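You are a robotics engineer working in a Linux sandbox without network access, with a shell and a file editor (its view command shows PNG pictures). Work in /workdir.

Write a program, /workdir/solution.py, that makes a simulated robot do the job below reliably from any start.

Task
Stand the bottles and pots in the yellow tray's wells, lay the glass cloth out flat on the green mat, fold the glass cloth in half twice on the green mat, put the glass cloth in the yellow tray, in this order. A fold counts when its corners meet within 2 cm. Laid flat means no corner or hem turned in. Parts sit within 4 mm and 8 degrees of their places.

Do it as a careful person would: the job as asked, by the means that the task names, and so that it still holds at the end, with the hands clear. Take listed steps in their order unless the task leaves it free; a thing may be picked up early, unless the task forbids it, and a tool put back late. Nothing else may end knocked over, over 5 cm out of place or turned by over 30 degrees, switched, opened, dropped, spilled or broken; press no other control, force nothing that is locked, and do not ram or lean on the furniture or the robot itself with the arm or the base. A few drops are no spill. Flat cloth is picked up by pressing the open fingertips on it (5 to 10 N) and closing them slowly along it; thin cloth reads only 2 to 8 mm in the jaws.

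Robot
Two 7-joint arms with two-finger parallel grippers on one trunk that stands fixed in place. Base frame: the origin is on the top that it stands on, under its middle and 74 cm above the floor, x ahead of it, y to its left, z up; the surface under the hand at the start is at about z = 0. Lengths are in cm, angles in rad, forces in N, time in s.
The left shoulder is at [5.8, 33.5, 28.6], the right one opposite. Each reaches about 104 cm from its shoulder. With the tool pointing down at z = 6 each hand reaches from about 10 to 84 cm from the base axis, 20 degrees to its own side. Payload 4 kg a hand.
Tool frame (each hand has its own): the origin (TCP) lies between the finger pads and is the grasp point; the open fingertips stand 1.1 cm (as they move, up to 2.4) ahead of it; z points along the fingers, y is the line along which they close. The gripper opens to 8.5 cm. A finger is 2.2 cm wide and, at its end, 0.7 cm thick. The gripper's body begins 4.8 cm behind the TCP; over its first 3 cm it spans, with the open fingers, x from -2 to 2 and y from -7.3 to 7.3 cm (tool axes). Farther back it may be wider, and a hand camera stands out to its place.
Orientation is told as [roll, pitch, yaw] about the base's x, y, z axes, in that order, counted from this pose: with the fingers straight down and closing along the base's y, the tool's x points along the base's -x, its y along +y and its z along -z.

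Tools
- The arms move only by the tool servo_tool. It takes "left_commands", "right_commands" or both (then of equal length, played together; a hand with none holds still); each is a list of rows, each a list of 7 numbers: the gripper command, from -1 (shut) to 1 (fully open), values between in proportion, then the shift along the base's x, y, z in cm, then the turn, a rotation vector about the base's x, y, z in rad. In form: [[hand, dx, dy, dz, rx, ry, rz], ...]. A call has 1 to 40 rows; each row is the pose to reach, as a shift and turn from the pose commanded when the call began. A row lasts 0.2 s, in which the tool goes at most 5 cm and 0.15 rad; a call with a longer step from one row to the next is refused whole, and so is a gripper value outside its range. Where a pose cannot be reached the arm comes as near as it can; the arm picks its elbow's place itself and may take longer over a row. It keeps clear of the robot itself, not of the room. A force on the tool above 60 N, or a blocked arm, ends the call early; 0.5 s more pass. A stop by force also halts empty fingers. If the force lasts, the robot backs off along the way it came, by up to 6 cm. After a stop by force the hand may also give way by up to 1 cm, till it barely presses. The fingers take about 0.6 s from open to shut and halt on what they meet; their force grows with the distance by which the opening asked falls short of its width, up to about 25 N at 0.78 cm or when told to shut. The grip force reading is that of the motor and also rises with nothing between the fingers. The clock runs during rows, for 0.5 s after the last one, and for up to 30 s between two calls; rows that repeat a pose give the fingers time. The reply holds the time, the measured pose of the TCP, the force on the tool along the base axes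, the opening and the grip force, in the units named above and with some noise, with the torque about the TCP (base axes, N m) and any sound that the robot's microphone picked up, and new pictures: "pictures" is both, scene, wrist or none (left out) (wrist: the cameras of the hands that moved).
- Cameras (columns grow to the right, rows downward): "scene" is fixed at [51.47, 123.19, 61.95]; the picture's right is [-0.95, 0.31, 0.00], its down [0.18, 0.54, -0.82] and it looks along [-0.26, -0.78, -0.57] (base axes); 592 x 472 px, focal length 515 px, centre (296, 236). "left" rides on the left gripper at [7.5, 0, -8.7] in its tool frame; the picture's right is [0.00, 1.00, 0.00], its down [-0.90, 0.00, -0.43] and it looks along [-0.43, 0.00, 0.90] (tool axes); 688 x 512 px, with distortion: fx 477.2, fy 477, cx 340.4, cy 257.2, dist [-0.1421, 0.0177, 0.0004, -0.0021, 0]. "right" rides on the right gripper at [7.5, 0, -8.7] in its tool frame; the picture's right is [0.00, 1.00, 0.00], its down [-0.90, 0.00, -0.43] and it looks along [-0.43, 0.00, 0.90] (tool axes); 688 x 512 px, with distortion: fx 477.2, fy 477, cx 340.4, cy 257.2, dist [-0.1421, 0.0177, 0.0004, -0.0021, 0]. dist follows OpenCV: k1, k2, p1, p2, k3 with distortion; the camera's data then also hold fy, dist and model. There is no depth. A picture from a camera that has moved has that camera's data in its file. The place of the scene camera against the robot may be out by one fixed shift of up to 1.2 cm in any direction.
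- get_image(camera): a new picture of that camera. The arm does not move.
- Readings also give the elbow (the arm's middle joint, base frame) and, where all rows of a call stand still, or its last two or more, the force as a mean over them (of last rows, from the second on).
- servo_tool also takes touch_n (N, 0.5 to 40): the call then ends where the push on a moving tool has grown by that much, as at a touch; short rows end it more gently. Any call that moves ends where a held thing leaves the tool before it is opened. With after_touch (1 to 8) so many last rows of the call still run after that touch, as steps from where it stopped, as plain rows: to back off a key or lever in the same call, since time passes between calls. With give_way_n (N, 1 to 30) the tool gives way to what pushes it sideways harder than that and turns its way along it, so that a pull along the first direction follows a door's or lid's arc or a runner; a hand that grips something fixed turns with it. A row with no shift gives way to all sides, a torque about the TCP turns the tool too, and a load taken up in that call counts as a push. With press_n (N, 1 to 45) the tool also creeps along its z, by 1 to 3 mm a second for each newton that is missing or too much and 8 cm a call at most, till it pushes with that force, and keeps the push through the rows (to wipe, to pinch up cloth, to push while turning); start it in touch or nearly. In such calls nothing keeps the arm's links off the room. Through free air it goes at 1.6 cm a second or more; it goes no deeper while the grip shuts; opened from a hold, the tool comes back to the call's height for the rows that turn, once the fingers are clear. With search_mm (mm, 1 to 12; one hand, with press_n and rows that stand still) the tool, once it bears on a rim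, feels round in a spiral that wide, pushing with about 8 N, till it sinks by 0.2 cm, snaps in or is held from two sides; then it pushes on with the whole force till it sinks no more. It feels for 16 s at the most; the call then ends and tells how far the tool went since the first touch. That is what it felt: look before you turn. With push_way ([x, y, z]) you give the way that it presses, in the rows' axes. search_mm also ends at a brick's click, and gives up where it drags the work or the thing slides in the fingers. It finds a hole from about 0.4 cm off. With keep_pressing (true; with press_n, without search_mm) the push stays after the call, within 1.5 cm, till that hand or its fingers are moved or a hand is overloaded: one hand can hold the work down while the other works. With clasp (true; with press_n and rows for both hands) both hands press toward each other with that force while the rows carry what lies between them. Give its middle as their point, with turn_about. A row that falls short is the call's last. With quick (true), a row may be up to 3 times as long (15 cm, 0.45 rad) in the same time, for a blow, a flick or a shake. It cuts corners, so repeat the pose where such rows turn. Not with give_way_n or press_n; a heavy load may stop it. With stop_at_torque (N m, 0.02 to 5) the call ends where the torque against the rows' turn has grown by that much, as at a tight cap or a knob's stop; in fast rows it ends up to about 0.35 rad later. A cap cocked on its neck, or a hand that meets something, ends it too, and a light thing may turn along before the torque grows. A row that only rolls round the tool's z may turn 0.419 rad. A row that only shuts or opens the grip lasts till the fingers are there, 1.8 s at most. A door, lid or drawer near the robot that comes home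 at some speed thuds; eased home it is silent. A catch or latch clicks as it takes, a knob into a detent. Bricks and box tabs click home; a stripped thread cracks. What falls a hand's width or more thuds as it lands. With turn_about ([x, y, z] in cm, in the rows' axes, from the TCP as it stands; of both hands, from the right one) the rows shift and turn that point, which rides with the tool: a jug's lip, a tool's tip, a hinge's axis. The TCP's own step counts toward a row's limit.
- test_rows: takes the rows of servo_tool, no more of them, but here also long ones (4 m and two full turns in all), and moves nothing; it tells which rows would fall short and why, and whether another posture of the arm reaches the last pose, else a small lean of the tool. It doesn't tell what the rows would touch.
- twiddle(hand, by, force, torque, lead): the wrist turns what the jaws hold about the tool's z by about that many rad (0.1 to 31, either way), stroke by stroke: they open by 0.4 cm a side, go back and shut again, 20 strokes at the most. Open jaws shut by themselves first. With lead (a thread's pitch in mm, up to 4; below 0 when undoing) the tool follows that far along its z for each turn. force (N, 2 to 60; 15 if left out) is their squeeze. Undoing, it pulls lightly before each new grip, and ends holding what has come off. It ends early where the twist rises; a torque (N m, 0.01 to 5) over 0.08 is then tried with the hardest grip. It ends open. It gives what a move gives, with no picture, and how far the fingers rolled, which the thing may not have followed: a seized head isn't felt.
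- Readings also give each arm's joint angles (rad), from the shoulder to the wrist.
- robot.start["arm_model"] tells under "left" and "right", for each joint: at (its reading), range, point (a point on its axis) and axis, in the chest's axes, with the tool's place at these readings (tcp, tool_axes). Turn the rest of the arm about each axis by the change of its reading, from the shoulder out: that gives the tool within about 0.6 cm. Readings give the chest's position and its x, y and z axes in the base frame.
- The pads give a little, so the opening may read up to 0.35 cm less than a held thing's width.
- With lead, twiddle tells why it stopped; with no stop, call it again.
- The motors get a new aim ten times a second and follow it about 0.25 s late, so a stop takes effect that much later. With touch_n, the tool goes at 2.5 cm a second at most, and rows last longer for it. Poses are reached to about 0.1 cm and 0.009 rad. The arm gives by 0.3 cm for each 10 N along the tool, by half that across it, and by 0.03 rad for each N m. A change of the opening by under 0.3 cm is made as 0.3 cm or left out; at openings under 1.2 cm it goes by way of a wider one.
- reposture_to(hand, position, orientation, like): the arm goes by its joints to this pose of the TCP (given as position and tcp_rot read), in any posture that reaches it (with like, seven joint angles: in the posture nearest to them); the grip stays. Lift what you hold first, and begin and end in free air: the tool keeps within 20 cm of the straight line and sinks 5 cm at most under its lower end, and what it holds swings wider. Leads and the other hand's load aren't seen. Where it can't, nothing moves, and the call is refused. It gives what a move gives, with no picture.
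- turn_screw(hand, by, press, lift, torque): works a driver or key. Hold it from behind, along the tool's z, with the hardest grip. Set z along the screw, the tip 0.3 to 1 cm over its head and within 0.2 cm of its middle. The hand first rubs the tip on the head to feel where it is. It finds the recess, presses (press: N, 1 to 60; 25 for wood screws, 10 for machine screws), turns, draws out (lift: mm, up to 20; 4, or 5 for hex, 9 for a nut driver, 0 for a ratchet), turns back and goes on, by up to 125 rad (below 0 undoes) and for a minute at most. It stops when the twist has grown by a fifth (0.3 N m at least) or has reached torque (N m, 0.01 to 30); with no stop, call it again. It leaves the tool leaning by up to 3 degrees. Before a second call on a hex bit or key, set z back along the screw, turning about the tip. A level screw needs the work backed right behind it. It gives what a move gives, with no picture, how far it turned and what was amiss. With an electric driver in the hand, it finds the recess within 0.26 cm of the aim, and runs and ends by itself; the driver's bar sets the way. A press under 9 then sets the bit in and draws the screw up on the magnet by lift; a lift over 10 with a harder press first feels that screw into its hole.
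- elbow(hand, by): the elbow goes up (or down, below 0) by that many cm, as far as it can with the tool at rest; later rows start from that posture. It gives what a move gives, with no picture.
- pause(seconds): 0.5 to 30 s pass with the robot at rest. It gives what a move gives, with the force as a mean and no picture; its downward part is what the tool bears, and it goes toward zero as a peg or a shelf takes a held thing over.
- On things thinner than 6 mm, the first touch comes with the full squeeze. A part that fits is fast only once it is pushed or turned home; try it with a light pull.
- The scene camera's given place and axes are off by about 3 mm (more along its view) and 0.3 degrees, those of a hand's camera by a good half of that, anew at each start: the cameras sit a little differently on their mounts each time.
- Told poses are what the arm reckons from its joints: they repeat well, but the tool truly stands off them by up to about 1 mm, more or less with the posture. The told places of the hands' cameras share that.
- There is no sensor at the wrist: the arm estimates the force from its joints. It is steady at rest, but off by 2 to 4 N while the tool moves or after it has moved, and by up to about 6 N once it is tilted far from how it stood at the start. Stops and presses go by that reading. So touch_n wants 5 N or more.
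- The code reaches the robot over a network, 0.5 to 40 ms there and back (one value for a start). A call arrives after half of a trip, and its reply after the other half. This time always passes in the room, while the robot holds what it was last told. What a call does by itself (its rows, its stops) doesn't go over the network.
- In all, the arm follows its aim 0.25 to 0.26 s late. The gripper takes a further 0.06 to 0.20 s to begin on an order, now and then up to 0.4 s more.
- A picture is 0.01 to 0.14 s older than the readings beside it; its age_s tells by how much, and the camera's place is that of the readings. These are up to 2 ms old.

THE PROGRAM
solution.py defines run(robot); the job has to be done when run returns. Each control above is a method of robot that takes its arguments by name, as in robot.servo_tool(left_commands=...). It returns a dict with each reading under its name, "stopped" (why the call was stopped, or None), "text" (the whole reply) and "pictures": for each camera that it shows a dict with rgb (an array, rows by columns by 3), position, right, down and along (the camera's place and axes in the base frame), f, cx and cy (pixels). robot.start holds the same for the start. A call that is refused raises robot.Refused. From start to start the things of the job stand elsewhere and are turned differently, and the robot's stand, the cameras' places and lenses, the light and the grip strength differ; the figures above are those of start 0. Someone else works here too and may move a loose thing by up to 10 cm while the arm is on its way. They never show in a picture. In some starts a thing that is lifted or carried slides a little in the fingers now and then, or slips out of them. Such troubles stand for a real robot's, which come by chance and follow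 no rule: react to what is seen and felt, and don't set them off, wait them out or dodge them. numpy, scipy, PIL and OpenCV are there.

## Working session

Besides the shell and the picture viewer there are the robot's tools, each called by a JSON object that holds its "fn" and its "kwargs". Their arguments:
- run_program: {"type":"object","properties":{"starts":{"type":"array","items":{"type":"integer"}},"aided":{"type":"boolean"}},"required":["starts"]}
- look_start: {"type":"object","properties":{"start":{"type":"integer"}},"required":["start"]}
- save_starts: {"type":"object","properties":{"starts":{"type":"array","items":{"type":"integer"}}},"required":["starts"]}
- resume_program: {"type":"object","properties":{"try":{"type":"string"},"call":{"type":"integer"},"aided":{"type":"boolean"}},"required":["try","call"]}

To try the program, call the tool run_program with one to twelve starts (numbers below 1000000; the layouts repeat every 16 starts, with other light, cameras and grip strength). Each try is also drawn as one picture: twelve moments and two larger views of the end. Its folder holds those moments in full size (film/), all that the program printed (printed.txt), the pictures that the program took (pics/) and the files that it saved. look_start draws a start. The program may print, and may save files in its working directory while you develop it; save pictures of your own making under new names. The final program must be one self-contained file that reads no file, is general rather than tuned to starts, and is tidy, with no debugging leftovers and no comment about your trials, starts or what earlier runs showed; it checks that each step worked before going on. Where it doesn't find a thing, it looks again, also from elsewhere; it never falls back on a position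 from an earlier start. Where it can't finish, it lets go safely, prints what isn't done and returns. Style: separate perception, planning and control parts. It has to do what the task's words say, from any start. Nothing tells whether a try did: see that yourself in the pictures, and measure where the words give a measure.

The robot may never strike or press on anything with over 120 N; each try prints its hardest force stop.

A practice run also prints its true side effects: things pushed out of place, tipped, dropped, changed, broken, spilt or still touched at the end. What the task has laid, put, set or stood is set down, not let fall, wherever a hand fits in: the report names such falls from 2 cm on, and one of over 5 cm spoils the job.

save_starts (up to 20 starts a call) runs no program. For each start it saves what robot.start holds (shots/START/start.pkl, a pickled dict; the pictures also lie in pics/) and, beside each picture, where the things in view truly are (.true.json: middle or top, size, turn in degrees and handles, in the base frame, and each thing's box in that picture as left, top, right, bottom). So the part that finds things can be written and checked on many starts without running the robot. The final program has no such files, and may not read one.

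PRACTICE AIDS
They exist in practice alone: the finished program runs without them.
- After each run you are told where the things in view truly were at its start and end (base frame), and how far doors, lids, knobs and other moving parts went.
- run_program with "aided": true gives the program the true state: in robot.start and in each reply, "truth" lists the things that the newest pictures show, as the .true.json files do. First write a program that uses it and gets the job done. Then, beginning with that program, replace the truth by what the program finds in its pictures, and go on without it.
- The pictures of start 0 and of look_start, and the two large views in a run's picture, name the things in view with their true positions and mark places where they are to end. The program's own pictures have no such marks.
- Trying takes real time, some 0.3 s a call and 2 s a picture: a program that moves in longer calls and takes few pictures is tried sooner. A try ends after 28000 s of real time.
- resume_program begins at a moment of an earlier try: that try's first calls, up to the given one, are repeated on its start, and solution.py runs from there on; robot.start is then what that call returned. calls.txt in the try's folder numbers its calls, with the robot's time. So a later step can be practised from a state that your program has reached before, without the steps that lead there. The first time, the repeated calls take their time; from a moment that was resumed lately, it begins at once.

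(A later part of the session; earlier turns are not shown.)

```bash
cd /workdir; cat src/50_cloth_planning.py
```

```text
# ======================================================================================
# Planning: the cloth
# ======================================================================================

PINCH_OPENING = 4.0
PINCH_DEPTH = 1.5      # from the cloth's edge to the middle of the open jaws
FLAP = 2.2             # from the cloth's edge to the fingertips, once they are shut
RELEASE_OPENING = 2.4

# A place on the cloth's edge, the direction into the cloth there, and the best direction to close along.
Edge = namedtuple('Edge', 'xy inward closing is_tip')
# The way of a frame that rides with the held cloth, as rows of x, y, z and turn. The frame heads to
# the side on which the cloth lies when it is let go.
Course = namedtuple('Course', 'source steps')
# One hand's part in a move: where it pinches and how, and the poses that follow.
Part = namedtuple('Part', 'edge hold poses')


def tip_edge(tip, closing):
    return Edge(tip.xy, tip.inward, closing, True)


def hem_edge(xy, inward):
    return Edge(xy, inward, inward, False)


def closing_of(edge, hold):
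    across = left_of(direction(hold.yaw))
    return across * np.sign(across @ edge.inward)


def pinch_spot(edge, hold):
    return edge.xy + PINCH_DEPTH * edge.inward / (edge.inward @ closing_of(edge, hold))


def pose_over(spot, axes, opening, floor):
    """The tool's pose with its fingertips at the spot, or so much higher that they clear the floor."""
    overhang = FINGER_HALF_WIDTH * abs(axes[2, 0]) + (opening / 2 + FINGER_END) * abs(axes[2, 1])
    return at(spot, max(spot[2], floor + overhang)) - fingertip_reach(opening) * axes[:, 2], axes


def pinching_pose(room, edge, hold, opening):
    spot = pinch_spot(edge, hold)
    return pose_over(at(spot), hand_axes(hold.yaw, hold.lean), opening, room.surface(spot))


def pinch_holds(room, hand, edge):
    """Ways to pinch at an edge, each with its cost."""
    arm, found = room.arms[hand], []
    for slew in (0.0, 0.35, -0.35, 0.75, -0.75):
        closing = heading(edge.closing) + slew
        for yaw in (closing + np.pi / 2, closing - np.pi / 2) if direction(closing) @ edge.inward > 0.6 else ():
            for lean in (0.0, -0.25, 0.25, -0.45, 0.45, -0.6, 0.6) if abs(wrist_twist(arm, edge.xy, yaw)) < 2.85 else ():
                pose = pinching_pose(room, edge, Hold(yaw, lean), PINCH_OPENING)
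                approach = between(at_safe_height(backed(pose, 8)), backed(pose, 8), 6.0) + [backed(pose, 4), pose]
                if arm.posture(raised(pose, -0.7)) is not None and room.can_follow(hand, approach) \
                        and min(room.hand_clearance(backed(pose, by), PINCH_OPENING) for by in (0, 8)) > 0.2:
                    found.append((2 * abs(lean) + 1.5 * abs(slew), Hold(yaw, lean)))
                    break
    return sorted(found)


def make_course(source, keys):
    keys = np.array(keys, float)
    legs = [np.linspace(a, b, 2 + int(max(norm(b[:3] - a[:3]) / 4, abs(b[3] - a[3]) / 0.2)))[1:] for a, b in zip(keys, keys[1:])]
    return Course(source, np.vstack([keys[:1]] + legs))


def fingertip_track(course, edge, hold):
    """Where the shut fingertips go (x, y, z) for the pinched cloth to follow a course."""
    spot = pinch_spot(edge, hold)
    held = course.source.to_local(spot + (FLAP - PINCH_DEPTH) * closing_of(edge, hold))
    places = np.linspace(course.source.to_local(spot), [abs(held[0]), 0.985 * held[1]], 6)
    return np.array([at(Frame(step[:2], course.source.yaw + step[3]).to_base(places[min(i, 5)]), step[2])
                     for i, step in enumerate(course.steps)])


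def carrying_poses(arm, edge, hold, course, slew, parting):
    """Poses along a course. The hand turns with the cloth, by slew more, and tilts the way that suits
    its reach. At the end it points at the cloth by the parting angle, so that the flap lies down."""
    track = fingertip_track(course, edge, hold)
    gone = np.r_[0, np.cumsum(norm(np.diff(course.steps[:, :3], axis=0)))]
    body = direction(course.source.yaw + course.steps[-1, 3])
    poses = []
    for spot, turned, way in zip(track, course.steps[:, 3], gone):
        reach, yaw = spot[:2] - arm.base, hold.yaw + turned + slew * way / gone[-1]
        suited = unit(reach) * np.clip((np.hypot(norm(reach), spot[2] + 4) - 42) / 55, -0.6, 0.6)
        if parting:
            aside = left_of(body) @ unit(reach)
            sideways = np.clip((suited - parting * body) @ unit(reach) * aside / (aside ** 2 + 0.3), -0.4, 0.4)
            suited += (parting * body + sideways * left_of(body) - suited) * max(0.0, 1 - (gone[-1] - way) / 11)
        tilt = -hold.lean * direction(yaw)
        tilt += (suited - tilt) * min(1.0, way / 15)
        axes = turn(at(-left_of(tilt)), norm(tilt)) @ hand_axes(yaw)
        poses.append(pose_over(spot, axes, RELEASE_OPENING, course.steps[-1, 2]))
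    return poses[1:]


def hand_ways(room, hand, edge, course):
    """A hand's workable parts along a course, each with its cost and its postures."""
    arm, found = room.arms[hand], []
    for cost, hold in pinch_holds(room, hand, edge):
        start = arm.posture(pinching_pose(room, edge, hold, 0.0))
        for slew, parting in product((0.0, 0.4, -0.4, 0.8, -0.8), PARTINGS) if start is not None else ():
            poses = carrying_poses(arm, edge, hold, course, slew, parting)
            ends = [poses[-1], backed(poses[-1], 6)]
            if any(arm.posture(pose) is None or room.hand_clearance(pose, RELEASE_OPENING) < 0.2 for pose in ends):
                continue
            postures = room.postures_along(hand, poses, start)
            if postures and all(room.hand_clearance(pose, RELEASE_OPENING) > 0.2 for pose in poses[::-2]):
                found.append((cost + 1.5 * abs(slew) - parting, Part(edge, hold, poses), [start] + postures))
                break
    return found


PARTINGS = (0.6, 0.3, 0.0)


def plan_parts(room, edges, courses):
    """The cheapest parts for the hands that keep the arms apart: {hand: part} or None."""
    ways = []
    for hand in edges:
        ways.append(hand_ways(room, hand, edges[hand], courses[hand]))
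        if not ways[-1]:
            return None
    for choice in sorted(product(*ways), key=lambda choice: sum(way[0] for way in choice)):
        if len(choice) == 1 or all(room.arms_apart(dict(zip(edges, postures)), PINCH_OPENING) > 0.5
                                   for postures in list(zip(*(way[2] for way in choice)))[::2]):
            return {hand: way[1] for hand, way in zip(edges, choice)}
    return None


def lay_course(room, source, goal, drop):
    """Lifts the cloth till it hangs free, and draws it down on the bench so that the held edge ends
    at the goal. The drop is the length that hangs."""
    swing, ahead = wrap(goal.yaw - source.yaw), direction(goal.yaw)
    peeled, hung = source.origin + 0.3 * drop * unit(room.cloth.centre - source.origin), goal.origin + (drop + 4) * ahead
    return make_course(source, [
        (*source.origin, 0, 0), (*source.origin, 3, 0), (*peeled, 0.7 * drop, 0.1 * swing),
        (*(0.7 * peeled + 0.3 * hung), drop + 4, 0.3 * swing), (*hung, drop + 4, swing),
        (*(hung - 3 * ahead), drop - 3, swing), (*(goal.origin + 3 * ahead), 3, swing), (*goal.origin, MAT_TOP + 0.3, swing)])


def plan_lay(room, edges, source, goals, drop):
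    """The easiest way to lay the cloth from the edges to one of the goals: {hand: part} or None."""
    options = []
    for hands, flipped, (rank, goal) in product((HANDS, HANDS[::-1]), (0, 1)[:len(edges)], enumerate(goals)):
        course = lay_course(room, Frame(source.origin, source.yaw + flipped * np.pi), goal, drop)
        tracks = {hand: fingertip_track(course, edge, Hold(heading(left_of(edge.closing)), 0)) for hand, edge in zip(hands, edges)}
        reach = max(np.abs(norm(track[:, :2] - room.arms[hand].base) - 45).max() for hand, track in tracks.items())
        if reach < 36 and (len(edges) == 1 or (tracks['left'] - tracks['right'])[:, 1].min() > -8):
            options.append((abs(course.steps[-1, 3]) + flipped + reach / 15 + 0.1 * rank, hands, course))
    for _, hands, course in sorted(options, key=lambda option: option[0])[:5]:
        parts = plan_parts(room, dict(zip(hands, edges)), dict.fromkeys(hands, course))
        if parts:
            return parts
    return None


def flat_place(room):
    """The middle of the cloth's back hem when it lies on the mat, clear of the left arm's column."""
    base = room.arms['left'].base
    x = np.clip(room.mat.origin[0] + MAT_SIDE / 2 - CLOTH_SIDE - 0.5, base[0] + 6.5, base[0] + 9)
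    y = np.clip((base[1] + room.mat.origin[1]) / 2 + 1, *(room.mat.origin[1] + np.array([-1, 1]) * ((MAT_SIDE - CLOTH_SIDE) / 2 - 0.5)))
    return Frame(np.array([x, y]), 0.0)


def work_places(room, length, width):
    """Where a cloth of that size can be drawn out on the free bench, within reach of both hands."""
    x, y = room.bench_edge - 17, room.mat.origin[1]
    places = [Frame(np.array([x, y + aside]), np.pi / 2) for aside in (-46, -38)] \
        + [Frame(np.array([x, y + aside + length]), -np.pi / 2) for aside in (-44, -36)]
    if length < CLOTH_SIDE + 4:
        places.insert(0, Frame(np.array([max(x + 12 - length, 12), y - 47 + max(width, CLOTH_SIDE) / 2]), 0.0))
    return places


# A way to take the cloth up: one or two edges, the frame between them, and the length that will hang.
Pickup = namedtuple('Pickup', 'name edges source drop')


def hem_pickups(cloth):
    """Two places on one straight hem that begins at a corner, the widest pair first."""
    found = []
    for tip in cloth.corners:
        for along, length in tip.hems:
            inward = left_of(along) * np.sign(left_of(along) @ tip.inward)
            far = [other for other in cloth.tips if abs(norm(other.xy - tip.xy) - CLOTH_SIDE + 0.5) < 2.0
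                   and unit(other.xy - tip.xy) @ along > 0.97 and abs(other.angle - np.pi / 2) < 0.45]
            if far and length > 8:
                second, worth = tip_edge(far[0], inward), CLOTH_SIDE + 3 * far[0].square + 0.05 * length
            elif length > 13:
                worth = min(length, CLOTH_SIDE) - 2
                second = hem_edge(cloth.nearest(tip.xy + worth * along), inward)
            else:
                continue
            along = unit(second.xy - tip.xy)
            source = Frame(tip.xy + CLOTH_SIDE / 2 * along, heading(left_of(along) * np.sign(left_of(along) @ inward)))
            drop = np.hypot(CLOTH_SIDE, CLOTH_SIDE - min(worth, CLOTH_SIDE)) - 2
            found.append((worth, Pickup('hem' if worth > 22 else 'part of a hem', (tip_edge(tip, inward), second), source, drop)))
    return [pickup for _, pickup in sorted(found, key=lambda item: -item[0])]


def far_pickups(cloth):
    """The two ends of a cloth that is drawn out long, one of them taken a little to the side so
    that the corners which hang between them do not come to cover each other."""
    found = []
    for near, far in product(cloth.tips, repeat=2):
        if norm(far.xy - near.xy) > 0.85 * CLOTH_SIDE:
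            for along, length in far.hems:
                inward = left_of(along) * np.sign(left_of(along) @ far.inward)
                second = hem_edge(cloth.nearest(far.xy + np.clip(length - 1.5, 3, 7) * along), inward)
                across = left_of(unit(second.xy - near.xy))
                source = Frame((near.xy + second.xy) / 2, heading(across * np.sign(across @ inward)))
                worth = norm(far.xy - near.xy) + 3 * near.square + min(length, 9)
                found.append((worth, Pickup('ends', (tip_edge(near, near.inward), second), source, 0.85 * CLOTH_SIDE)))
    return [pickup for _, pickup in sorted(found, key=lambda item: -item[0])]


def tip_pickups(cloth):
    """Single tips, the likeliest corners first."""
    tips = sorted(cloth.tips, key=lambda tip: abs(tip.angle - 1.5) - 2 * tip.square - 0.1 * norm(tip.xy - cloth.centre))
    return [Pickup('tip', (tip_edge(tip, tip.inward),), Frame(tip.xy, heading(tip.inward)), np.sqrt(2) * CLOTH_SIDE - 4)
            for tip in tips]


def plan_spreading(room, pickup):
    width = norm(pickup.edges[0].xy - pickup.edges[-1].xy)
    places = [[flat_place(room)]] * (pickup.name == 'hem') + [work_places(room, pickup.drop, width)]
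    return next(filter(None, (plan_lay(room, pickup.edges, pickup.source, goals, pickup.drop) for goals in places)), None)


# The fingertips' way over a fold, ahead of the crease and above it, in shares of the length that is
# turned over. Along it the cloth hangs nearly straight down and does not drag what stays behind.
FOLD_ARC = np.array([(-0.92, 0.17), (-0.62, 0.43), (-0.34, 0.7), (-0.06, 0.93), (0.2, 0.8), (0.45, 0.56),
                     (0.62, 0.4), (0.84, 0.18), (1.03, 0.0)])
BEFORE_APEX, PAST_APEX = 2, 6

Fold = namedtuple('Fold', 'crease ahead length top')


def fold_track(fold):
    return np.array([at(fold.crease + s * fold.length * fold.ahead, fold.top + h * fold.length) for s, h in FOLD_ARC])


def fold_between(edge, target, top):
    """The fold that takes an edge to its target, leaving the cloth's top at that height."""
    return Fold((edge.xy + target.xy) / 2, unit(target.xy - edge.xy), CLOTH_SIDE / 2 - FLAP, top)


def fold_course(edge, fold):
    steps = np.vstack([at(edge.xy), fold_track(fold) + at(FLAP * fold.ahead)])
    return Course(Frame(edge.xy, heading(-fold.ahead)), np.c_[steps, np.zeros(len(steps))])


# A fingertip's way over a raised flap: outward from its root, and above the cloth.
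PAT_WAY = ((-4.0, 4.5), (-4.0, 2.0), (-1.5, 1.4), (-0.5, 0.5))


def plan_fold(room, edges, targets, top):
    """Takes each edge over to its target, the place on the opposite edge that it is to cover."""
    courses = [fold_course(edge, fold_between(edge, target, top)) for edge, target in zip(edges, targets)]
    for hands in (HANDS, HANDS[::-1]):
        parts = plan_parts(room, dict(zip(hands, edges)), dict(zip(hands, courses)))
        if parts:
            return parts, dict(zip(hands, targets))
    return None


def plan_stow(room, edge):
    """Hangs the folded cloth from an edge, and draws it down in the middle of the tray's recess."""
    half, middle, source = CLOTH_SIDE / 4, room.tray.to_base(RECESS_AT), Frame(edge.xy, heading(edge.inward))
    drop = 2 * half - FLAP
    for swing in sorted(wrap(room.tray.yaw + np.arange(4) * np.pi / 2 - source.yaw), key=abs)[:3]:
        ahead = direction(source.yaw + swing)
        hung, end = middle + (half - 1.0 - FLAP) * ahead, middle - half * ahead
        course = make_course(source, [
            (*edge.xy, 0, 0), (*edge.xy, 3, 0), (*(edge.xy + half * edge.inward), drop + 5, 0), (*hung, drop + 6, swing),
            (*hung, drop + 1.5, swing), (*(hung - 3 * ahead), drop - 1.5, swing), (*end, TRAY_FLOOR + 1.2, swing)])
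        parts = plan_parts(room, {'left': edge}, {'left': course})
        if parts:
            return parts
    return None
```

```bash
cd /workdir; cat src/80_job_cloth.py; cat src/60_control.py
```

```text
# ======================================================================================
# The job: the cloth
# ======================================================================================

FOLDED_WIDTH = 15.4


def shifted(pose, by):
    return pose[0] + at(by), pose[1]


class Folder:
    """Spreads, folds and stows the cloth."""

    def __init__(self, scout):
        self.scout, self.rig, self.room = scout, scout.rig, scout.room
        self.expected = None
        self.chance = np.random.default_rng(0)

    def look_at_cloth(self):
        """The cloth's outline from a view centred on it."""
        room, guess = self.room, self.expected
        self.scout.park('right')
        if guess is None:
            guess = room.cloth.centre if room.cloth else room.mat.to_base((5, -35))
        for spot in [guess] + self.scout.search_spots(guess):
            for _ in range(3):
                view = self.scout.overview(np.minimum(spot - [6, 0], [room.bench_edge - 22, np.inf]), 58, 0.28)
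                cloth = find_cloth(view, room.cloth_ground, spot)
                if cloth is None:
                    break
                room.cloth, self.expected = cloth, None
                if (cloth.sure | (cloth.points[:, 0] > room.bench_edge - 1.2)).mean() > 0.98 or norm(cloth.centre - spot) < 3:
                    return cloth
                spot = cloth.centre
        raise Trouble('the cloth is not to be seen')

    def look_closely(self, hand, edge, within):
        """The edge where the hand's own camera shows it, or None."""
        cloth = find_cloth(self.rig.look(hand), self.room.cloth_ground, edge.xy, 11.0)
        xy = cloth and cloth.locate(edge, within)
        return None if xy is None else edge._replace(xy=xy)

    def reach_for(self, parts):
        """Brings the open hands to just over their edges, and gives those as they are seen from near."""
        rig, room = self.rig, self.room
        if 'left' not in parts:
            self.scout.park('left')
        hovering = {hand: backed(pinching_pose(room, part.edge, part.hold, PINCH_OPENING), 8) for hand, part in parts.items()}
        for hand in sorted(parts):
            rig.travel(hand, at_safe_height(hovering[hand]), None)
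        rig.move({hand: [pose] for hand, pose in hovering.items()}, opening=PINCH_OPENING)
        edges = {hand: self.look_closely(hand, part.edge, 2.2) for hand, part in parts.items()}
        if None in edges.values():
            raise Trouble('the cloth is no longer where it lay')
        down = {hand: pinching_pose(room, edges[hand], part.hold, PINCH_OPENING) for hand, part in parts.items()}
        rig.move({hand: [raised(pose, 3.5)] for hand, pose in down.items()})
        rig.try_move({hand: [raised(pose, 0.5)] for hand, pose in down.items()}, speed=5, touch_n=8)
        return edges

    def pinch(self, hands):
        """Presses the open fingertips down astride the edge and closes them slowly along the cloth."""
        openings = [PINCH_OPENING] * 3 + list(np.linspace(PINCH_OPENING, 0, 9)[1:]) + [0] * 3
        self.rig.fingers(hands, openings, press_n=7, push_way=[0, 0, -1])
        self.rig.shift(hands, 2 * UP, speed=5)
        self.check_hold(hands)

    def check_hold(self, hands):
        if min(map(self.rig.opening, hands)) < 0.08:
            raise Trouble('the cloth is not in the fingers')

    def follow(self, paths, speed):
        """Moves the hands along their paths, and on to the end if the cloth slips from one of them."""
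        rig = self.rig
        for _ in range(3):
            if rig.try_move(paths, speed):
                return
            done = np.argmin(sum(norm(np.array([pose[0] for pose in poses]) - rig.aim[hand][0]) for hand, poses in paths.items()))
            paths = {hand: poses[min(done + 1, len(poses) - 1):] for hand, poses in paths.items()}
        raise Trouble('the hands were held up with the cloth')

    def let_go(self, hands):
        rig = self.rig
        if any(rig.asked[hand] < RELEASE_OPENING for hand in hands):
            rig.fingers(hands, [1.2, RELEASE_OPENING, RELEASE_OPENING])
        rig.try_move({hand: [backed(rig.aim[hand], 5)] for hand in hands}, speed=8)

    def pat(self, flaps, top):
        """Presses down the flaps that pinches have left standing; flaps is {hand: (root, outward)}."""
        rig = self.rig

        def way(steps):
            return {hand: [pose_over(at(root + out * outward), rig.aim[hand][1], 0, top + up) for out, up in steps]
                    for hand, (root, outward) in flaps.items()}

        rig.move(way(PAT_WAY[:1]), speed=12, opening=0)
        for steps in (PAT_WAY[1:], ((-0.5, 1.3), (0.7, 0.5))):
            rig.move(way(steps), speed=7)
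            rig.fingers(list(flaps), [0] * 3, press_n=6, push_way=[0, 0, -1])
        rig.shift(list(flaps), 5 * UP, speed=10)

    def fingertips(self, hand):
        position, axes = self.rig.aim[hand]
        return (position + fingertip_reach(0) * axes[:, 2])[:2]

    def perform(self, parts, speed=12.0):
        """Pinches the cloth, takes it along the planned way and lets it go."""
        hands = list(parts)
        edges = self.reach_for(parts)
        try:
            self.pinch(hands)
            paths = {hand: [shifted(pose, edges[hand].xy - part.edge.xy) for pose in part.poses] for hand, part in parts.items()}
            self.expected = np.mean([pose[0][:2] for poses in paths.values() for pose in poses[-8:]], 0)
            self.follow(paths, speed)
        finally:
            self.let_go(hands)

    def is_flat(self, cloth):
        shape = cloth.as_rectangle()
        return np.abs(shape.size - CLOTH_SIDE).max() < 1.0 and shape.misfit < 1.3 and shape.blunt < 1.6

    def spread(self, cloth, pickups):
        for pickup in pickups:
            parts = plan_spreading(self.room, pickup)
            if parts:
                return self.perform(parts, 14)
        raise Trouble('no edge of the cloth can be reached')

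    def review(self, hand, fold, target, aside):
        """Looks at a fold that is past its apex. Gives the fold as it should go on, and by how much
        more than half of the cloth has stayed behind."""
        cloth = find_cloth(self.rig.look(hand), self.room.cloth_ground, self.fingertips(hand), 16.0)
        corner = cloth and target.is_tip and cloth.locate(target, 4.5)
        width = cloth and cloth.width_at(self.fingertips(hand), fold.ahead)
        excess = 0.0 if width is None else np.clip(width - FOLDED_WIDTH, -2, 2.5)
        sideways = cross2(fold.ahead, corner - fold.crease) + aside if np.ndim(corner) else 0.0
        return fold._replace(crease=fold.crease + 2 * excess * fold.ahead + sideways * left_of(fold.ahead)), excess

    def fold(self, edges, targets, top):
        """Turns the edges over on their targets. Tells whether the arms had a way to do it."""
        plan = plan_fold(self.room, edges, targets, top)
        if plan is None:
            return False
        parts, targets = plan
        hands, folds, aside = list(parts), {}, {}
        for hand, edge in self.reach_for(parts).items():
            fold, spot = fold_between(edge, targets[hand], top), pinch_spot(edge, parts[hand].hold)
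            aside[hand] = cross2(fold.ahead, spot - edge.xy)
            folds[hand] = fold._replace(crease=spot + fold.length * fold.ahead)

        def stretch(start, end):
            return {hand: [pose_over(spot, pose[1], RELEASE_OPENING, top)
                           for spot, pose in zip(fold_track(folds[hand]), parts[hand].poses)][start:end] for hand in hands}

        try:
            self.pinch(hands)
            self.expected = np.mean([fold.crease + CLOTH_SIDE / 4 * fold.ahead for fold in folds.values()], 0)
            start, end = 0, PAST_APEX
            for _ in range(4):
                self.follow(stretch(start, end), 9)
                self.check_hold(hands)
                excess = {}
                for hand in hands:
                    folds[hand], excess[hand] = self.review(hand, folds[hand], targets[hand], aside[hand])
                start, end = (BEFORE_APEX, PAST_APEX) if min(excess.values()) < -0.5 else (PAST_APEX, PAST_APEX + 1)
                if max(map(abs, excess.values())) < 0.35:
                    break
            self.follow(stretch(start, None), 6)
            flaps = {hand: (self.fingertips(hand), folds[hand].ahead) for hand in hands}
        finally:
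            self.let_go(hands)
        self.pat(flaps, top)
        return True

    def fold_forward(self, cloth):
        back_right, front_right, front_left, back_left = cloth.as_rectangle().corners
        ahead = unit(front_right + front_left - back_right - back_left)
        edges = [Edge(corner, unit(cloth.centre - corner), ahead, True) for corner in (back_left, back_right, front_left, front_right)]
        if not self.fold(edges[:2], edges[2:], MAT_TOP + 0.5):
            raise Trouble('no way to fold the cloth')

    def fold_across(self, cloth):
        back_right, front_right, front_left, back_left = cloth.as_rectangle().corners
        ends = [hem_edge(xy, unit(cloth.centre - xy)) for xy in ((back_right + front_right) / 2, (back_left + front_left) / 2)]
        if not (self.fold(ends[:1], ends[1:], MAT_TOP + 1.0) or self.fold(ends[1:], ends[:1], MAT_TOP + 1.0)):
            raise Trouble('no way to fold the cloth')

    def stow(self, cloth):
        back_right, front_right, front_left, back_left = cloth.as_rectangle().corners
        right, left = (back_right + front_right) / 2, (back_left + front_left) / 2
        parts = plan_stow(self.room, hem_edge(right, unit(left - right)))
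        if not parts:
            raise Trouble('no way to stow the cloth')
        self.perform(parts, 8)
# ======================================================================================
# Control
# ======================================================================================

ROW_TIME = 0.2


def grip_command(opening):
    return float(np.clip(2 * opening / OPEN - 1, -1, 1))


class Rig:
    """The robot: moves in absolute poses, and pictures with the robot's own parts masked."""

    def __init__(self, robot):
        self.robot, self.state = robot, robot.start
        self.arms = {hand: Arm(robot.start, hand) for hand in HANDS}
        self.room = Room(self.arms)
        self.aim = {hand: self.pose(hand) for hand in HANDS}
        self.asked = {hand: 0.0 if self.opening(hand) < 1 else self.opening(hand) for hand in HANDS}
        self.mount_error = {hand: np.zeros(3) for hand in HANDS}
        self.mat_colour = dict.fromkeys(HANDS, USUAL_MAT_COLOUR)

    def pose(self, hand):
        axes = Rotation.from_euler('xyz', self.state[hand + '_tcp_rot']).as_matrix() @ FINGERS_DOWN
        return np.array(self.state[hand + '_position'], float), axes

    def joints(self, hand):
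        return np.array(self.state[hand + '_joint angles'], float)

    def opening(self, hand):
        return float(self.state[hand + '_opening'])

    def look(self, hand):
        view = View(self.robot.get_image(camera=hand)['pictures'][hand], self.mount_error[hand])
        view.hide(placed(finger_balls(self.opening(hand)) + [0, 0, 0, 0.2], self.pose(hand)))
        for name, arm in self.arms.items():
            view.hide(arm.column_balls())
            view.hide(arm.link_balls(self.joints(name)) if name == hand else arm.balls(self.joints(name), self.opening(name)))
        green = view.green_colour()
        if green is not None:
            self.mat_colour[hand] = green
        view.balance(self.mat_colour[hand])
        return view

    def send(self, rows, **options):
        """One call: rows is {hand: [(pose, opening), ...]}. Tells whether it ran to its end."""
        commands = {hand + '_commands': [[grip_command(opening), *map(float, pose[0] - self.aim[hand][0]),
                                          *map(float, turn_between(self.aim[hand][1], pose[1]))]
                                         for pose, opening in steps] for hand, steps in rows.items()}
        try:
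            self.state = self.robot.servo_tool(**commands, **options)
        except self.robot.Refused as why:
            raise Trouble(f'a move was refused ({why})')
        arrived = not self.state['stopped']
        for hand, steps in rows.items():
            goal, self.asked[hand] = steps[-1]
            position, axes = self.pose(hand)
            miss = norm(position - goal[0])
            if 'press_n' not in options and (miss > 0.8 or norm(turn_between(axes, goal[1])) > 0.06):
                arrived = False
            self.aim[hand] = goal if arrived and miss < 0.15 else (position, axes)
        return arrived

    def play(self, rows, **options):
        """Any number of rows, in as many calls as they need."""
        while len(next(iter(rows.values()))):
            count = min(40, *[sum(np.cumprod([norm(turn_between(self.aim[hand][1], pose[1])) < 2.6 for pose, _ in steps]))
                              for hand, steps in rows.items()])
            if not self.send({hand: steps[:count] for hand, steps in rows.items()}, **options):
                return False
            rows = {hand: steps[count:] for hand, steps in rows.items()}
        return True

    def try_move(self, paths, speed=20.0, opening=None, **options):
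        """Moves each hand through its poses, all hands in step. Tells whether they arrived."""
        rows, now = {hand: [] for hand in paths}, dict(self.aim)
        for goals in zip(*paths.values()):
            legs = {hand: (now[hand], goal) for hand, goal in zip(paths, goals)}
            count = max(len(between(*leg, speed * ROW_TIME, 0.13)) for leg in legs.values())
            for hand, (start, goal) in legs.items():
                spin = turn_between(start[1], goal[1])
                rows[hand] += [((start[0] + s * (goal[0] - start[0]), Rotation.from_rotvec(s * spin).as_matrix() @ start[1]),
                                self.asked[hand] if opening is None else opening) for s in np.arange(1, count + 1) / count]
                now[hand] = goal
        return self.play(rows, **options)

    def move(self, paths, speed=20.0, opening=None, **options):
        if not self.try_move(paths, speed, opening, **options):
            raise Trouble(f'a hand did not get there ({self.state["stopped"] or "out of reach"})')

    def shift(self, hands, by, speed=20.0, opening=None):
        self.move({hand: [(self.aim[hand][0] + by, self.aim[hand][1])] for hand in hands}, speed, opening)

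    def fingers(self, hands, openings, **options):
        """Takes the fingers through the openings, one to a row, with the hands at rest."""
        return self.send({hand: [(self.aim[hand], opening) for opening in openings] for hand in hands}, **options)

    def rise(self, hand, opening=None):
        if self.aim[hand][0][2] < SAFE_HEIGHT - 1:
            self.try_move({hand: [at_safe_height(self.aim[hand])]}, opening=opening)

    def roll(self, hand, by):
        position, axes = self.aim[hand]
        steps = np.linspace(0, by, 2 + int(abs(by) / 0.38))[1:]
        self.play({hand: [((position, axes @ turn(UP, step)), self.asked[hand]) for step in steps]})

    def swing_is_clear(self, hand, start, end):
        other = HANDS[hand == HANDS[0]]
        return self.room.swing_is_clear(hand, start, end, self.arms[other].balls(self.joints(other), self.opening(other)))

    def swing(self, hand, joints):
        """Goes straight to a posture, in legs that keep the tool near a straight line."""
        arm, now = self.arms[hand], self.joints(hand)
        rolled = np.r_[now[:6], joints[6]]
        if abs(joints[6] - now[6]) > 1 and self.swing_is_clear(hand, now, rolled) and self.swing_is_clear(hand, rolled, joints):
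            self.roll(hand, (joints[6] - now[6]) * np.sign(arm.pivots[6] @ arm.tool[1][:, 2]))
        for step in np.linspace(self.joints(hand), joints, 2 + int(np.abs(joints - now)[:6].max() / 1.2))[1:]:
            position, axes = arm.forward(step)[0]
            angles = Rotation.from_matrix(axes @ FINGERS_DOWN).as_euler('xyz')
            try:
                self.state = self.robot.reposture_to(hand=hand, position=position.tolist(), orientation=angles.tolist(),
                                                     like=step.tolist())
            except self.robot.Refused as why:
                raise Trouble(f'the {hand} arm found no way ({why})')
            self.aim[hand] = self.pose(hand)
            if norm(self.aim[hand][0] - position) > 1:
                raise Trouble(f'the {hand} arm was held up')

    def travel(self, hand, pose, opening=OPEN):
        """Takes a hand up, over by its joints, and down to the pose. With no opening it keeps its grip."""
        high = at_safe_height(pose)
        joints = self.arms[hand].posture(high)
        if joints is None:
            raise Trouble(f'the {hand} arm cannot reach {np.round(pose[0])}')
        self.rise(hand)
        if not self.swing_is_clear(hand, self.joints(hand), joints):
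            for end in (self.joints(hand), joints):
                self.swing(hand, np.r_[0.6 * end[0], 0.25, 0, 1.4, 0, 1.2, end[6]])
        self.swing(hand, joints)
        if pose[0][2] < high[0][2] or (opening is not None and abs(self.opening(hand) - opening) > 0.3):
            self.move({hand: [pose]}, opening=opening)
```

```bash
cd /workdir; cat src/35_cloth_perception.py src/40_planning.py
```

```text
Tip = namedtuple('Tip', 'xy inward angle square hems')
Rectangle = namedtuple('Rectangle', 'frame size corners misfit blunt')


class Cloth:
    """The cloth's outline from above, anticlockwise, with its tips. A square tip is a true corner;
    its hems are the two straight edges that leave it, as (direction, length)."""

    STEP = 0.2

    def __init__(self, border, free):
        lengths = np.r_[0, np.cumsum(norm(np.diff(border, axis=0, append=border[:1])))]
        where = np.searchsorted(lengths, np.arange(0, lengths[-1], self.STEP / 4), 'right') - 1
        points, self.sure = gaussian_filter1d(border[where], 3, axis=0, mode='wrap')[::4], free[where[::4]]
        if cross2(points, np.roll(points, -1, 0)).sum() < 0:
            points, self.sure = points[::-1], self.sure[::-1]
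        wedges = cross2(points, np.roll(points, -1, 0))
        self.points, self.area = points, wedges.sum() / 2
        self.centre = wedges @ (points + np.roll(points, -1, 0)) / (6 * self.area)
        ahead, behind = (np.roll(points, round(k / self.STEP), 0) - points for k in (-2.5, 2.5))
        angles = np.arctan2(cross2(ahead, behind), (ahead * behind).sum(1)) % (2 * np.pi)
        self.tips = [self.tip_at(i) for i in np.flatnonzero(angles < 2.45)
                     if angles[i] <= angles[self.stretch(i, -2, 2)].min() and self.sure[self.stretch(i, -2.5, 2.5)].all()]
        self.corners = [tip for tip in self.tips if tip.square]

    def stretch(self, i, start, end):
        step = 1 if end > start else -1
        return (i + np.arange(round(start / self.STEP), round(end / self.STEP) + step, step)) % len(self.points)

    def tip_at(self, i):
        (p, d, bent_ahead), (q, e, bent_behind) = (fit_line(self.points[self.stretch(i, 0.6 * s, 4.5 * s)]) for s in (1, -1))
        apex, angle = lines_meet(p, d, q, e), np.arctan2(cross2(d, e), d @ e) % (2 * np.pi)
        blunt = norm(self.points[self.stretch(i, -1, 1)] - apex).min()
        square = abs(angle - np.pi / 2) < 0.22 and blunt < 0.55 and max(bent_ahead, bent_behind) < 0.22
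        hems = []
        for s, along in ((1, d), (-1, e)):
            edge = self.points[self.stretch(i, s, s * CLOTH_SIDE)] - apex
            astray = np.r_[np.abs(cross2(edge, along)) > 0.4 + 0.08 * np.abs(edge @ along), True]
            hems.append((along, 1 + self.STEP * np.argmax(astray)))
        return Tip(apex if square else self.points[i], unit(d + e), angle, square, hems)

    def as_rectangle(self):
        """The rectangle that fits the outline best: its frame, its sizes, and the outline's distance
        from it at worst and at each corner."""
        points = self.points[self.sure]
        centre, size, degrees = cv2.minAreaRect(self.points.astype(np.float32))

        def misfit(v):
            return box_distance(Frame(v[:2], v[2]).to_local(points), v[3:] / 2)

        fit = least_squares(misfit, [*centre, np.radians(degrees), *size], loss='soft_l1', f_scale=0.2)
        quarters = round(fit.x[2] / (np.pi / 2))
        frame, size = Frame(fit.x[:2], fit.x[2] - quarters * np.pi / 2), np.roll(fit.x[3:], quarters)
        corners = frame.to_base(size / 2 * [(-1, -1), (1, -1), (1, 1), (-1, 1)])
        return Rectangle(frame, size, corners, np.abs(fit.fun).max(), max(map(self.distance, corners)))

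    def nearest(self, xy):
        return self.points[np.argmin(norm(self.points - xy))]

    def facing(self, way, least):
        """The clearly seen points at which the outline faces that way."""
        along = np.roll(self.points, -3, 0) - np.roll(self.points, 3, 0)
        return self.points[self.sure & (cross2(way, along) > least * norm(along))]

    def locate(self, edge, within):
        """Where this outline has an edge that was seen before, or None."""
        found = [tip.xy for tip in self.tips if edge.is_tip and norm(tip.xy - edge.xy) < within and tip.inward @ edge.inward > 0.7] \
            or [xy for xy in self.facing(-edge.inward, 0.3) if norm(xy - edge.xy) < within]
        return min(found, key=lambda xy: norm(xy - edge.xy), default=None)

    def width_at(self, xy, ahead):
        """The distance between the outline's back and front edges beside xy, or None."""
        back, front = (Frame(xy, heading(ahead)).to_local(self.facing(s * ahead, 0.85)) for s in (-1, 1))
        back, front = (side[(np.abs(side[:, 1]) < 6) & (s * side[:, 0] > 2)] for s, side in ((-1, back), (1, front)))
        if min(len(back), len(front)) < 5:
            return None
        opposite = np.argsort(np.abs(front[:, 1] - np.median(back[:, 1])))[:len(back)]
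        return np.median(front[opposite, 0]) - np.median(back[:, 0])

    def distance(self, xy):
        """Below zero inside the outline."""
        return -cv2.pointPolygonTest(self.points.astype(np.float32), (float(xy[0]), float(xy[1])), True)


def cloth_patch(colour, seen, grid):
    """The largest pale patch, with the blue stripe that crosses it."""
    redder, bluer, brighter = np.moveaxis(colour, -1, 0)
    pale = seen & (redder > 0.16) & (redder < 0.5) & (woodiness(colour) < 0.45) & (brighter > -0.7)
    core = largest_patch(cv2.morphologyEx(pale.astype(np.uint8), cv2.MORPH_OPEN, grid.disc(0.6)))
    if not core.any():
        return core
    light = np.median(brighter[core > 0])
    stripe = seen & (bluer > 0.22) & (redder <= 0.2) & (brighter > light - 0.45)
    broad = cv2.morphologyEx(pale.astype(np.uint8), cv2.MORPH_OPEN, grid.disc(0.4))
    stripe &= cv2.morphologyEx(broad, cv2.MORPH_CLOSE, grid.disc(0.8)) > 0
    body = largest_patch(cv2.morphologyEx(broad | stripe, cv2.MORPH_CLOSE, grid.disc(0.3)))
    fringe = (cv2.dilate(body.astype(np.uint8), grid.disc(0.6)) > 0) & pale & (brighter > light - 0.35)
    return largest_patch(cv2.morphologyEx((body | fringe).astype(np.uint8), cv2.MORPH_OPEN, grid.disc(0.1))) > 0


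def find_cloth(view, cloth_ground, centre, reach=45.0):
    """The cloth as the picture shows it on the part of the bench where it can lie, or None."""
    grid = Grid.around(centre, reach, 0.1)
    colour, seen = view.top_map(grid, MAT_TOP + 0.1)
    seen &= cloth_ground(grid.xy)
    patch = cloth_patch(colour, seen, grid)
    if patch.sum() * grid.step ** 2 < min(60, 0.1 * reach ** 2):
        return None
    return Cloth(*border_of(patch, seen, grid))

# ======================================================================================
# Planning: the arms, the room, and ways through it
# ======================================================================================

SAFE_HEIGHT = 20.0


def fill_box(low, high, radius):
    """Balls (rows of x, y, z, radius) that fill a box."""
    ticks = [np.linspace(a + radius, b - radius, max(1, int(np.ceil((b - a) / radius)) - 1)) for a, b in zip(low, high)]
    centres = np.stack(np.meshgrid(*ticks), -1).reshape(-1, 3)
    return np.c_[centres, np.full(len(centres), radius)]


def fill_rod(a, b, radius):
    centres = np.linspace(a, b, int(norm(np.subtract(b, a)) / 2.5) + 2)
    return np.c_[centres, np.full(len(centres), radius)]


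def placed(balls, pose):
    return np.c_[pose[0] + balls[:, :3] @ pose[1].T, balls[:, 3]]


def gap_between(some, others):
    return (cdist(some[:, :3], others[:, :3]) - some[:, 3:] - others[:, 3]).min()


def finger_balls(opening):
    """The fingers and their links, in the tool frame."""
    inner, tip = opening / 2, fingertip_reach(opening)
    one = np.vstack([fill_box((-1.15, inner - 0.05, tip - 4.0), (1.15, inner + 0.85, tip + 0.05), 0.45),
                     fill_box((-1.0, inner + 0.2, tip - 4.0), (1.0, inner + 1.6, tip - 1.6), 0.7),
                     fill_box((-1.9, inner - 0.2, tip - 6.4), (1.9, inner + 2.8, tip - 3.9), 0.9)])
    return np.vstack([one, one * [1, -1, 1, 1]])


HAND_BODY = np.vstack([fill_box((-2, -7.3, -9.0), (2, 7.3, -4.8), 1.5),
                       fill_box((3, -2.4, -12.5), (10.2, 2.4, -7.0), 1.5),
                       fill_box((3, -4.8, -20.0), (10.2, 4.8, -14.5), 2.0),
                       fill_box((-7, -2.5, -12.5), (-3, 2.5, -8.0), 1.5),
                       fill_rod((0, 0, -11.5), (0, 0, -31.0), 4.7)])


def hand_balls(pose, opening):
    return placed(np.vstack([finger_balls(opening), HAND_BODY]), pose)


class Arm:
    """The kinematics of one arm."""

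    def __init__(self, start, hand):
        model = start['arm_model'][hand]
        chest, origin = np.array(start['chest axes'], float).T, np.array(start['chest position'], float)
        self.low, self.high = np.array(model['range']).T + [[0.03], [-0.03]]
        self.points = np.array(model['point']) @ chest.T + origin
        self.pivots = np.array([unit(a) for a in model['axis']]) @ chest.T
        self.tool = (chest @ model['tcp'] + origin, nearest_rotation(chest @ np.array(model['tool_axes']).T))
        self.tool, self.points, self.pivots = self.forward(-np.array(model['at']))
        self.base = self.points[0, :2]

    def forward(self, joints):
        """The tool's pose, and a point on each joint's axis with that axis."""
        axes, shift = np.eye(3), np.zeros(3)
        points, pivots = np.zeros((7, 3)), np.zeros((7, 3))
        for i, step in enumerate(Rotation.from_rotvec(self.pivots * np.asarray(joints)[:, None]).as_matrix()):
            points[i], pivots[i] = axes @ self.points[i] + shift, axes @ self.pivots[i]
            axes = axes @ step
            shift = points[i] - axes @ self.points[i]
        return (axes @ self.tool[0] + shift, axes @ self.tool[1]), points, pivots

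    def follow(self, pose, joints):
        """The joints near the given ones that reach the pose, or None."""
        joints = np.array(joints, float)
        for _ in range(15):
            (position, axes), points, pivots = self.forward(joints)
            error = np.r_[(pose[0] - position) / 30, turn_between(axes, pose[1])]
            if norm(error) < 2e-3:
                return joints
            jacobian = np.vstack([np.cross(pivots, position - points).T / 30, pivots.T]) * [1, 1, 0.3, 1, 1, 1, 1]
            step = jacobian.T @ np.linalg.solve(jacobian @ jacobian.T + 1e-3 * np.eye(6), error)
            step[2] *= 0.3
            joints = np.clip(joints + step * min(1, 0.4 / np.abs(step).max()), self.low, self.high)
        return None

    def posture(self, pose):
        """The joints that reach the pose with the elbow at its highest, or None."""
        upper, lower = norm(self.points[3] - self.points[1]), norm(self.points[5] - self.points[3])
        span = pose[0] - pose[1][:, 2] * norm(self.tool[0] - self.points[5]) - at(self.base, self.points[1, 2])
        bend = (span @ span - upper ** 2 - lower ** 2) / (2 * upper * lower)
        if not np.cos(self.high[3]) < bend < 0.97:
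            return None
        elbow = np.arccos(bend)
        shoulder = np.arctan2(norm(span[:2]), span[2]) - np.arctan2(lower * np.sin(elbow), upper + lower * bend)
        joints = np.array([heading(span) * np.sign(self.pivots[0, 2]), shoulder, 0, elbow, 0, 0, 0])
        (_, axes), _, pivots = self.forward(joints)
        wrist = nearest_rotation(np.column_stack([np.cross(pivots[5], pivots[4]), pivots[5], pivots[4]]))
        a, b, c = Rotation.from_matrix(wrist.T @ pose[1] @ axes.T @ wrist).as_euler('ZYZ')
        if abs(a) > np.pi / 2:
            a, b, c = wrap(a + np.pi), -b, wrap(c + np.pi)
        joints[4:] = a, b, c * np.sign(pivots[6] @ pivots[4])
        if np.any(joints < self.low) or np.any(joints > self.high):
            return None
        return self.follow(pose, joints)

    def column_balls(self):
        return fill_rod(at(self.base, 1.0), at(self.base, self.points[1, 2]), 4.9)

    def link_balls(self, joints):
        points = self.forward(joints)[1]
        return np.vstack([fill_rod(points[1], points[3], 5.6), fill_rod(points[3], points[5], 5.2)])

    def balls(self, joints, opening):
        return np.vstack([self.link_balls(joints), hand_balls(self.forward(joints)[0], opening)])


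class Room:
    """What is known of the bench and the things on it, as room to keep clear of."""

    def __init__(self, arms):
        self.arms = arms
        self.mat = None
        self.bench_edge = None
        self.board_votes = np.zeros(len(BOARD_PLACES))
        self.tray = None
        self.cloth = None
        self.standing = {}   # container: (x, y, z) of its foot

    def surface(self, xy):
        return MAT_TOP if np.abs(self.mat.to_local(xy)).max() < MAT_SIDE / 2 else 0.0

    def well_foot(self, kind):
        return at(self.tray.to_base(kind.well_at), TRAY_FLOOR)

    def fixed_distance(self, p):
        """Distance from the camera pole between the arms, and from the wall and the instruction
        board behind the mat."""
        pole = segment_distance(p, (0, 0, 8), (-13, 0, 75)) - 2.2
        foot = np.maximum(segment_distance(p[..., :2], (-0.5, 0), (-10, 0)) - 5.8, p[..., 2] - 11)
        if self.mat is None:
            return np.minimum(pole, foot)
        local, z = self.mat.to_local(p), p[..., 2]
        ahead, aside = np.moveaxis(BOARD_PLACES[np.argmax(self.board_votes)].to_local(local), -1, 0)
        board = np.maximum.reduce([(ahead - 0.5) * np.sin(BOARD_SLOPE) + z * np.cos(BOARD_SLOPE),
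                                   np.abs(aside) - BOARD_WIDTH / 2 - 1, z - BOARD_HEIGHT])
        return np.minimum.reduce([pole, foot, board, local[..., 0] + 48.5])

    def on_bench(self, xy):
        free = self.fixed_distance(np.concatenate([xy, np.zeros_like(xy[..., :1])], -1)) > 0
        if self.tray is not None:
            free &= box_distance(self.tray.to_local(xy), TRAY_SIZE / 2) > 0
        return free & (xy[..., 0] < self.bench_edge)

    def cloth_ground(self, xy):
        ahead, aside = np.moveaxis(self.mat.to_local(xy), -1, 0)
        return (xy[..., 0] < self.bench_edge - 0.3) & (ahead > -MAT_SIDE / 2) & (aside < 47) & (norm(xy) > 7)

    def clearance(self, balls, skip=None):
        p, gaps = balls[:, :3], []
        if self.tray is not None:
            local = self.tray.to_local(p)
            gaps.append(np.maximum(box_distance(np.c_[local, p[:, 2]], np.r_[TRAY_SIZE / 2, TRAY_TOP - 0.6]),
                                   -box_distance(local - RECESS_AT, RECESS_SIDE / 2)))
        for kind, foot in self.standing.items():
            if kind is not skip:
                off = norm(p[:, :2] - foot[:2])
                for radius, top in ((kind.radius, kind.shoulder + 0.4), (kind.cap_radius, kind.height)):
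                    gaps.append(box_distance(np.c_[off, p[:, 2] - foot[2]], (radius, top)))
        return float((np.minimum.reduce(gaps + [self.fixed_distance(p)]) - balls[:, 3]).min())

    def hand_clearance(self, pose, opening, skip=None):
        """The gap between a hand and the room, the arms' columns included."""
        balls = hand_balls(pose, opening)
        columns = [(segment_distance(balls[:, :3], at(arm.base), at(arm.base, arm.points[1, 2])) - balls[:, 3]).min() - 6.0
                   for arm in self.arms.values()]
        return min(self.clearance(balls, skip), *columns)

    def swing_is_clear(self, hand, start, end, other_arm):
        """Whether the straight way between two postures keeps well off everything."""
        for joints in np.linspace(start, end, 3 + int(np.abs(end - start).max() / 0.15))[1:-1]:
            balls = self.arms[hand].balls(joints, OPEN)
            if self.clearance(balls) < 1.5 or (balls[:, 2] - balls[:, 3]).min() < 9 or gap_between(balls, other_arm) < 0:
                return False
        return True

    def postures_along(self, hand, poses, joints):
        """The joints at each pose in turn, or None where the arm cannot follow with its links clear."""
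        arm, postures = self.arms[hand], []
        for pose in poses:
            joints = None if joints is None else arm.follow(pose, joints)
            if joints is None or abs(joints[2]) > 1.0 or self.clearance(arm.link_balls(joints)) < 2:
                return None
            postures.append(joints)
        return postures

    def can_follow(self, hand, poses):
        return self.postures_along(hand, poses, self.arms[hand].posture(poses[0])) is not None

    def arms_apart(self, postures, opening):
        return gap_between(*(self.arms[hand].balls(postures[hand], opening) for hand in HANDS))


def between(start, end, step=3.0, step_turn=0.25):
    """Poses along the straight way from one pose to another, the first left out."""
    spin = turn_between(start[1], end[1])
    count = max(1, int(np.ceil(max(norm(end[0] - start[0]) / step, norm(spin) / step_turn))))
    return [(start[0] + s * (end[0] - start[0]), Rotation.from_rotvec(s * spin).as_matrix() @ start[1])
            for s in np.arange(1, count + 1) / count]


def raised(pose, by):
    return pose[0] + by * UP, pose[1]


def backed(pose, by):
    return pose[0] - by * pose[1][:, 2], pose[1]


def at_safe_height(pose):
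    return raised(pose, max(0.0, SAFE_HEIGHT - pose[0][2]))


def wrist_twist(arm, xy, yaw):
    """A hand's yaw, counted from the middle of the wrist's range at that place."""
    return wrap(yaw - heading(xy - arm.base) - np.pi)


# ======================================================================================
# Planning: bottles and pots
# ======================================================================================

Hold = namedtuple('Hold', 'yaw lean')


def holding_pose(kind, foot, hold):
    """The tool's pose when it holds a container that stands at foot."""
    axes = hand_axes(hold.yaw, hold.lean)
    ahead = fingertip_reach(kind.grip_width) - 1.25 + 0.9 * abs(np.sin(hold.lean))
    return foot + kind.grip_height * UP - ahead * axes[:, 2], axes


def best_hold(room, hand, kind, foot, lean, opening, enough):
    """The roomiest hold with that lean on a container at foot, with its cost, or None."""
    arm, found = room.arms[hand], []
    for yaw in room.tray.yaw + np.arange(24) * np.pi / 12:
        twist, pose = abs(wrist_twist(arm, foot[:2], yaw)), holding_pose(kind, foot, Hold(yaw, lean))
        if twist < 2.5 and arm.posture(pose) is not None:
            gap = min(room.hand_clearance(backed(pose, by), opening, kind) for by in (0, 2, 5, 11))
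            if gap > 0.13 * enough:
                found.append((2 * max(0, enough - gap) + 0.3 * twist, Hold(yaw, lean)))
    for cost, hold in sorted(found):
        pose = holding_pose(kind, foot, hold)
        over = backed(pose, 11)
        if room.can_follow(hand, between(at_safe_height(over), over) + between(over, raised(pose, -0.5))):
            return cost, hold
    return None


def plan_put(room, hand, kind, goal, lean):
    return best_hold(room, hand, kind, goal, lean, kind.grip_width + 1.2, 0.8)


def plan_holds(room, hand, kind, foot, goal):
    """How to take a container, and how to hold it at its goal: (take, put, opening) or None."""
    plans = []
    for lean in (0.0, -0.25, 0.25, -0.45, 0.45, -0.6, -0.8):
        put = plan_put(room, hand, kind, goal, lean)
        for spare in (3.0, 1.6):
            opening = min(OPEN, kind.grip_width + spare)
            take = put and best_hold(room, hand, kind, foot, lean, opening, 2.0)
            if take:
                plans.append((take[0] + put[0] + 4 * abs(lean) + 0.3 * (3 - spare), take[1], put[1], opening))
                if take[0] < 0.8:
                    break
        if plans and min(plans)[0] < 1.3 + 4 * abs(lean):
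            break
    return min(plans)[1:] if plans else None


def plan_carry(room, hand, kind, start, take, end, put):
    """Poses that take an upright container round the arm's column from start to end (its foot),
    no higher than the things on the way ask for."""
    arm = room.arms[hand]
    (near, far), angles = [norm(p[:2] - arm.base) for p in (start, end)], [heading(p[:2] - arm.base) for p in (start, end)]
    twists = wrist_twist(arm, start[:2], take.yaw), wrist_twist(arm, end[:2], put.yaw)
    count = int(max(abs(angles[1] - angles[0]) * 35 + abs(far - near), 14 * abs(twists[1] - twists[0])) / 2.5) + 3
    for bulge in (0, 6, 12, 20):
        spots, holds, heights = [], [], []
        for s in np.linspace(0, 1, count):
            angle = angles[0] + s * (angles[1] - angles[0])
            spots.append(arm.base + direction(angle) * (near + s * (far - near) + bulge * np.sin(np.pi * s) ** 0.7))
            holds.append(Hold(angle + np.pi + twists[0] + s * (twists[1] - twists[0]), take.lean))
            for z in np.arange(1.5, 16):
                foot = at(spots[-1], z)
                load = np.c_[np.linspace(foot, foot + kind.height * UP, 4) + kind.radius * UP, np.full(4, kind.radius)]
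                load[0] = (*(foot + 0.6 * kind.radius * UP), 1.2 * kind.radius)
                over_cloth = room.cloth is not None and z < 7.5 and room.cloth.distance(spots[-1]) < 3 + kind.radius
                if not over_cloth and room.clearance(load, kind) > 0.4 and \
                        room.hand_clearance(holding_pose(kind, foot, holds[-1]), kind.grip_width, kind) > 1.0:
                    break
            heights.append(z)
        heights = [max(h - 1.5 * max(0, abs(i - k) - 1) for k, h in enumerate(heights)) for i in range(count)]
        heights[-1] = max(heights[-1], end[2])
        poses = [holding_pose(kind, at(xy, z), hold) for xy, z, hold in zip(spots, heights, holds)]
        if room.can_follow(hand, poses):
            return poses
    return None
```

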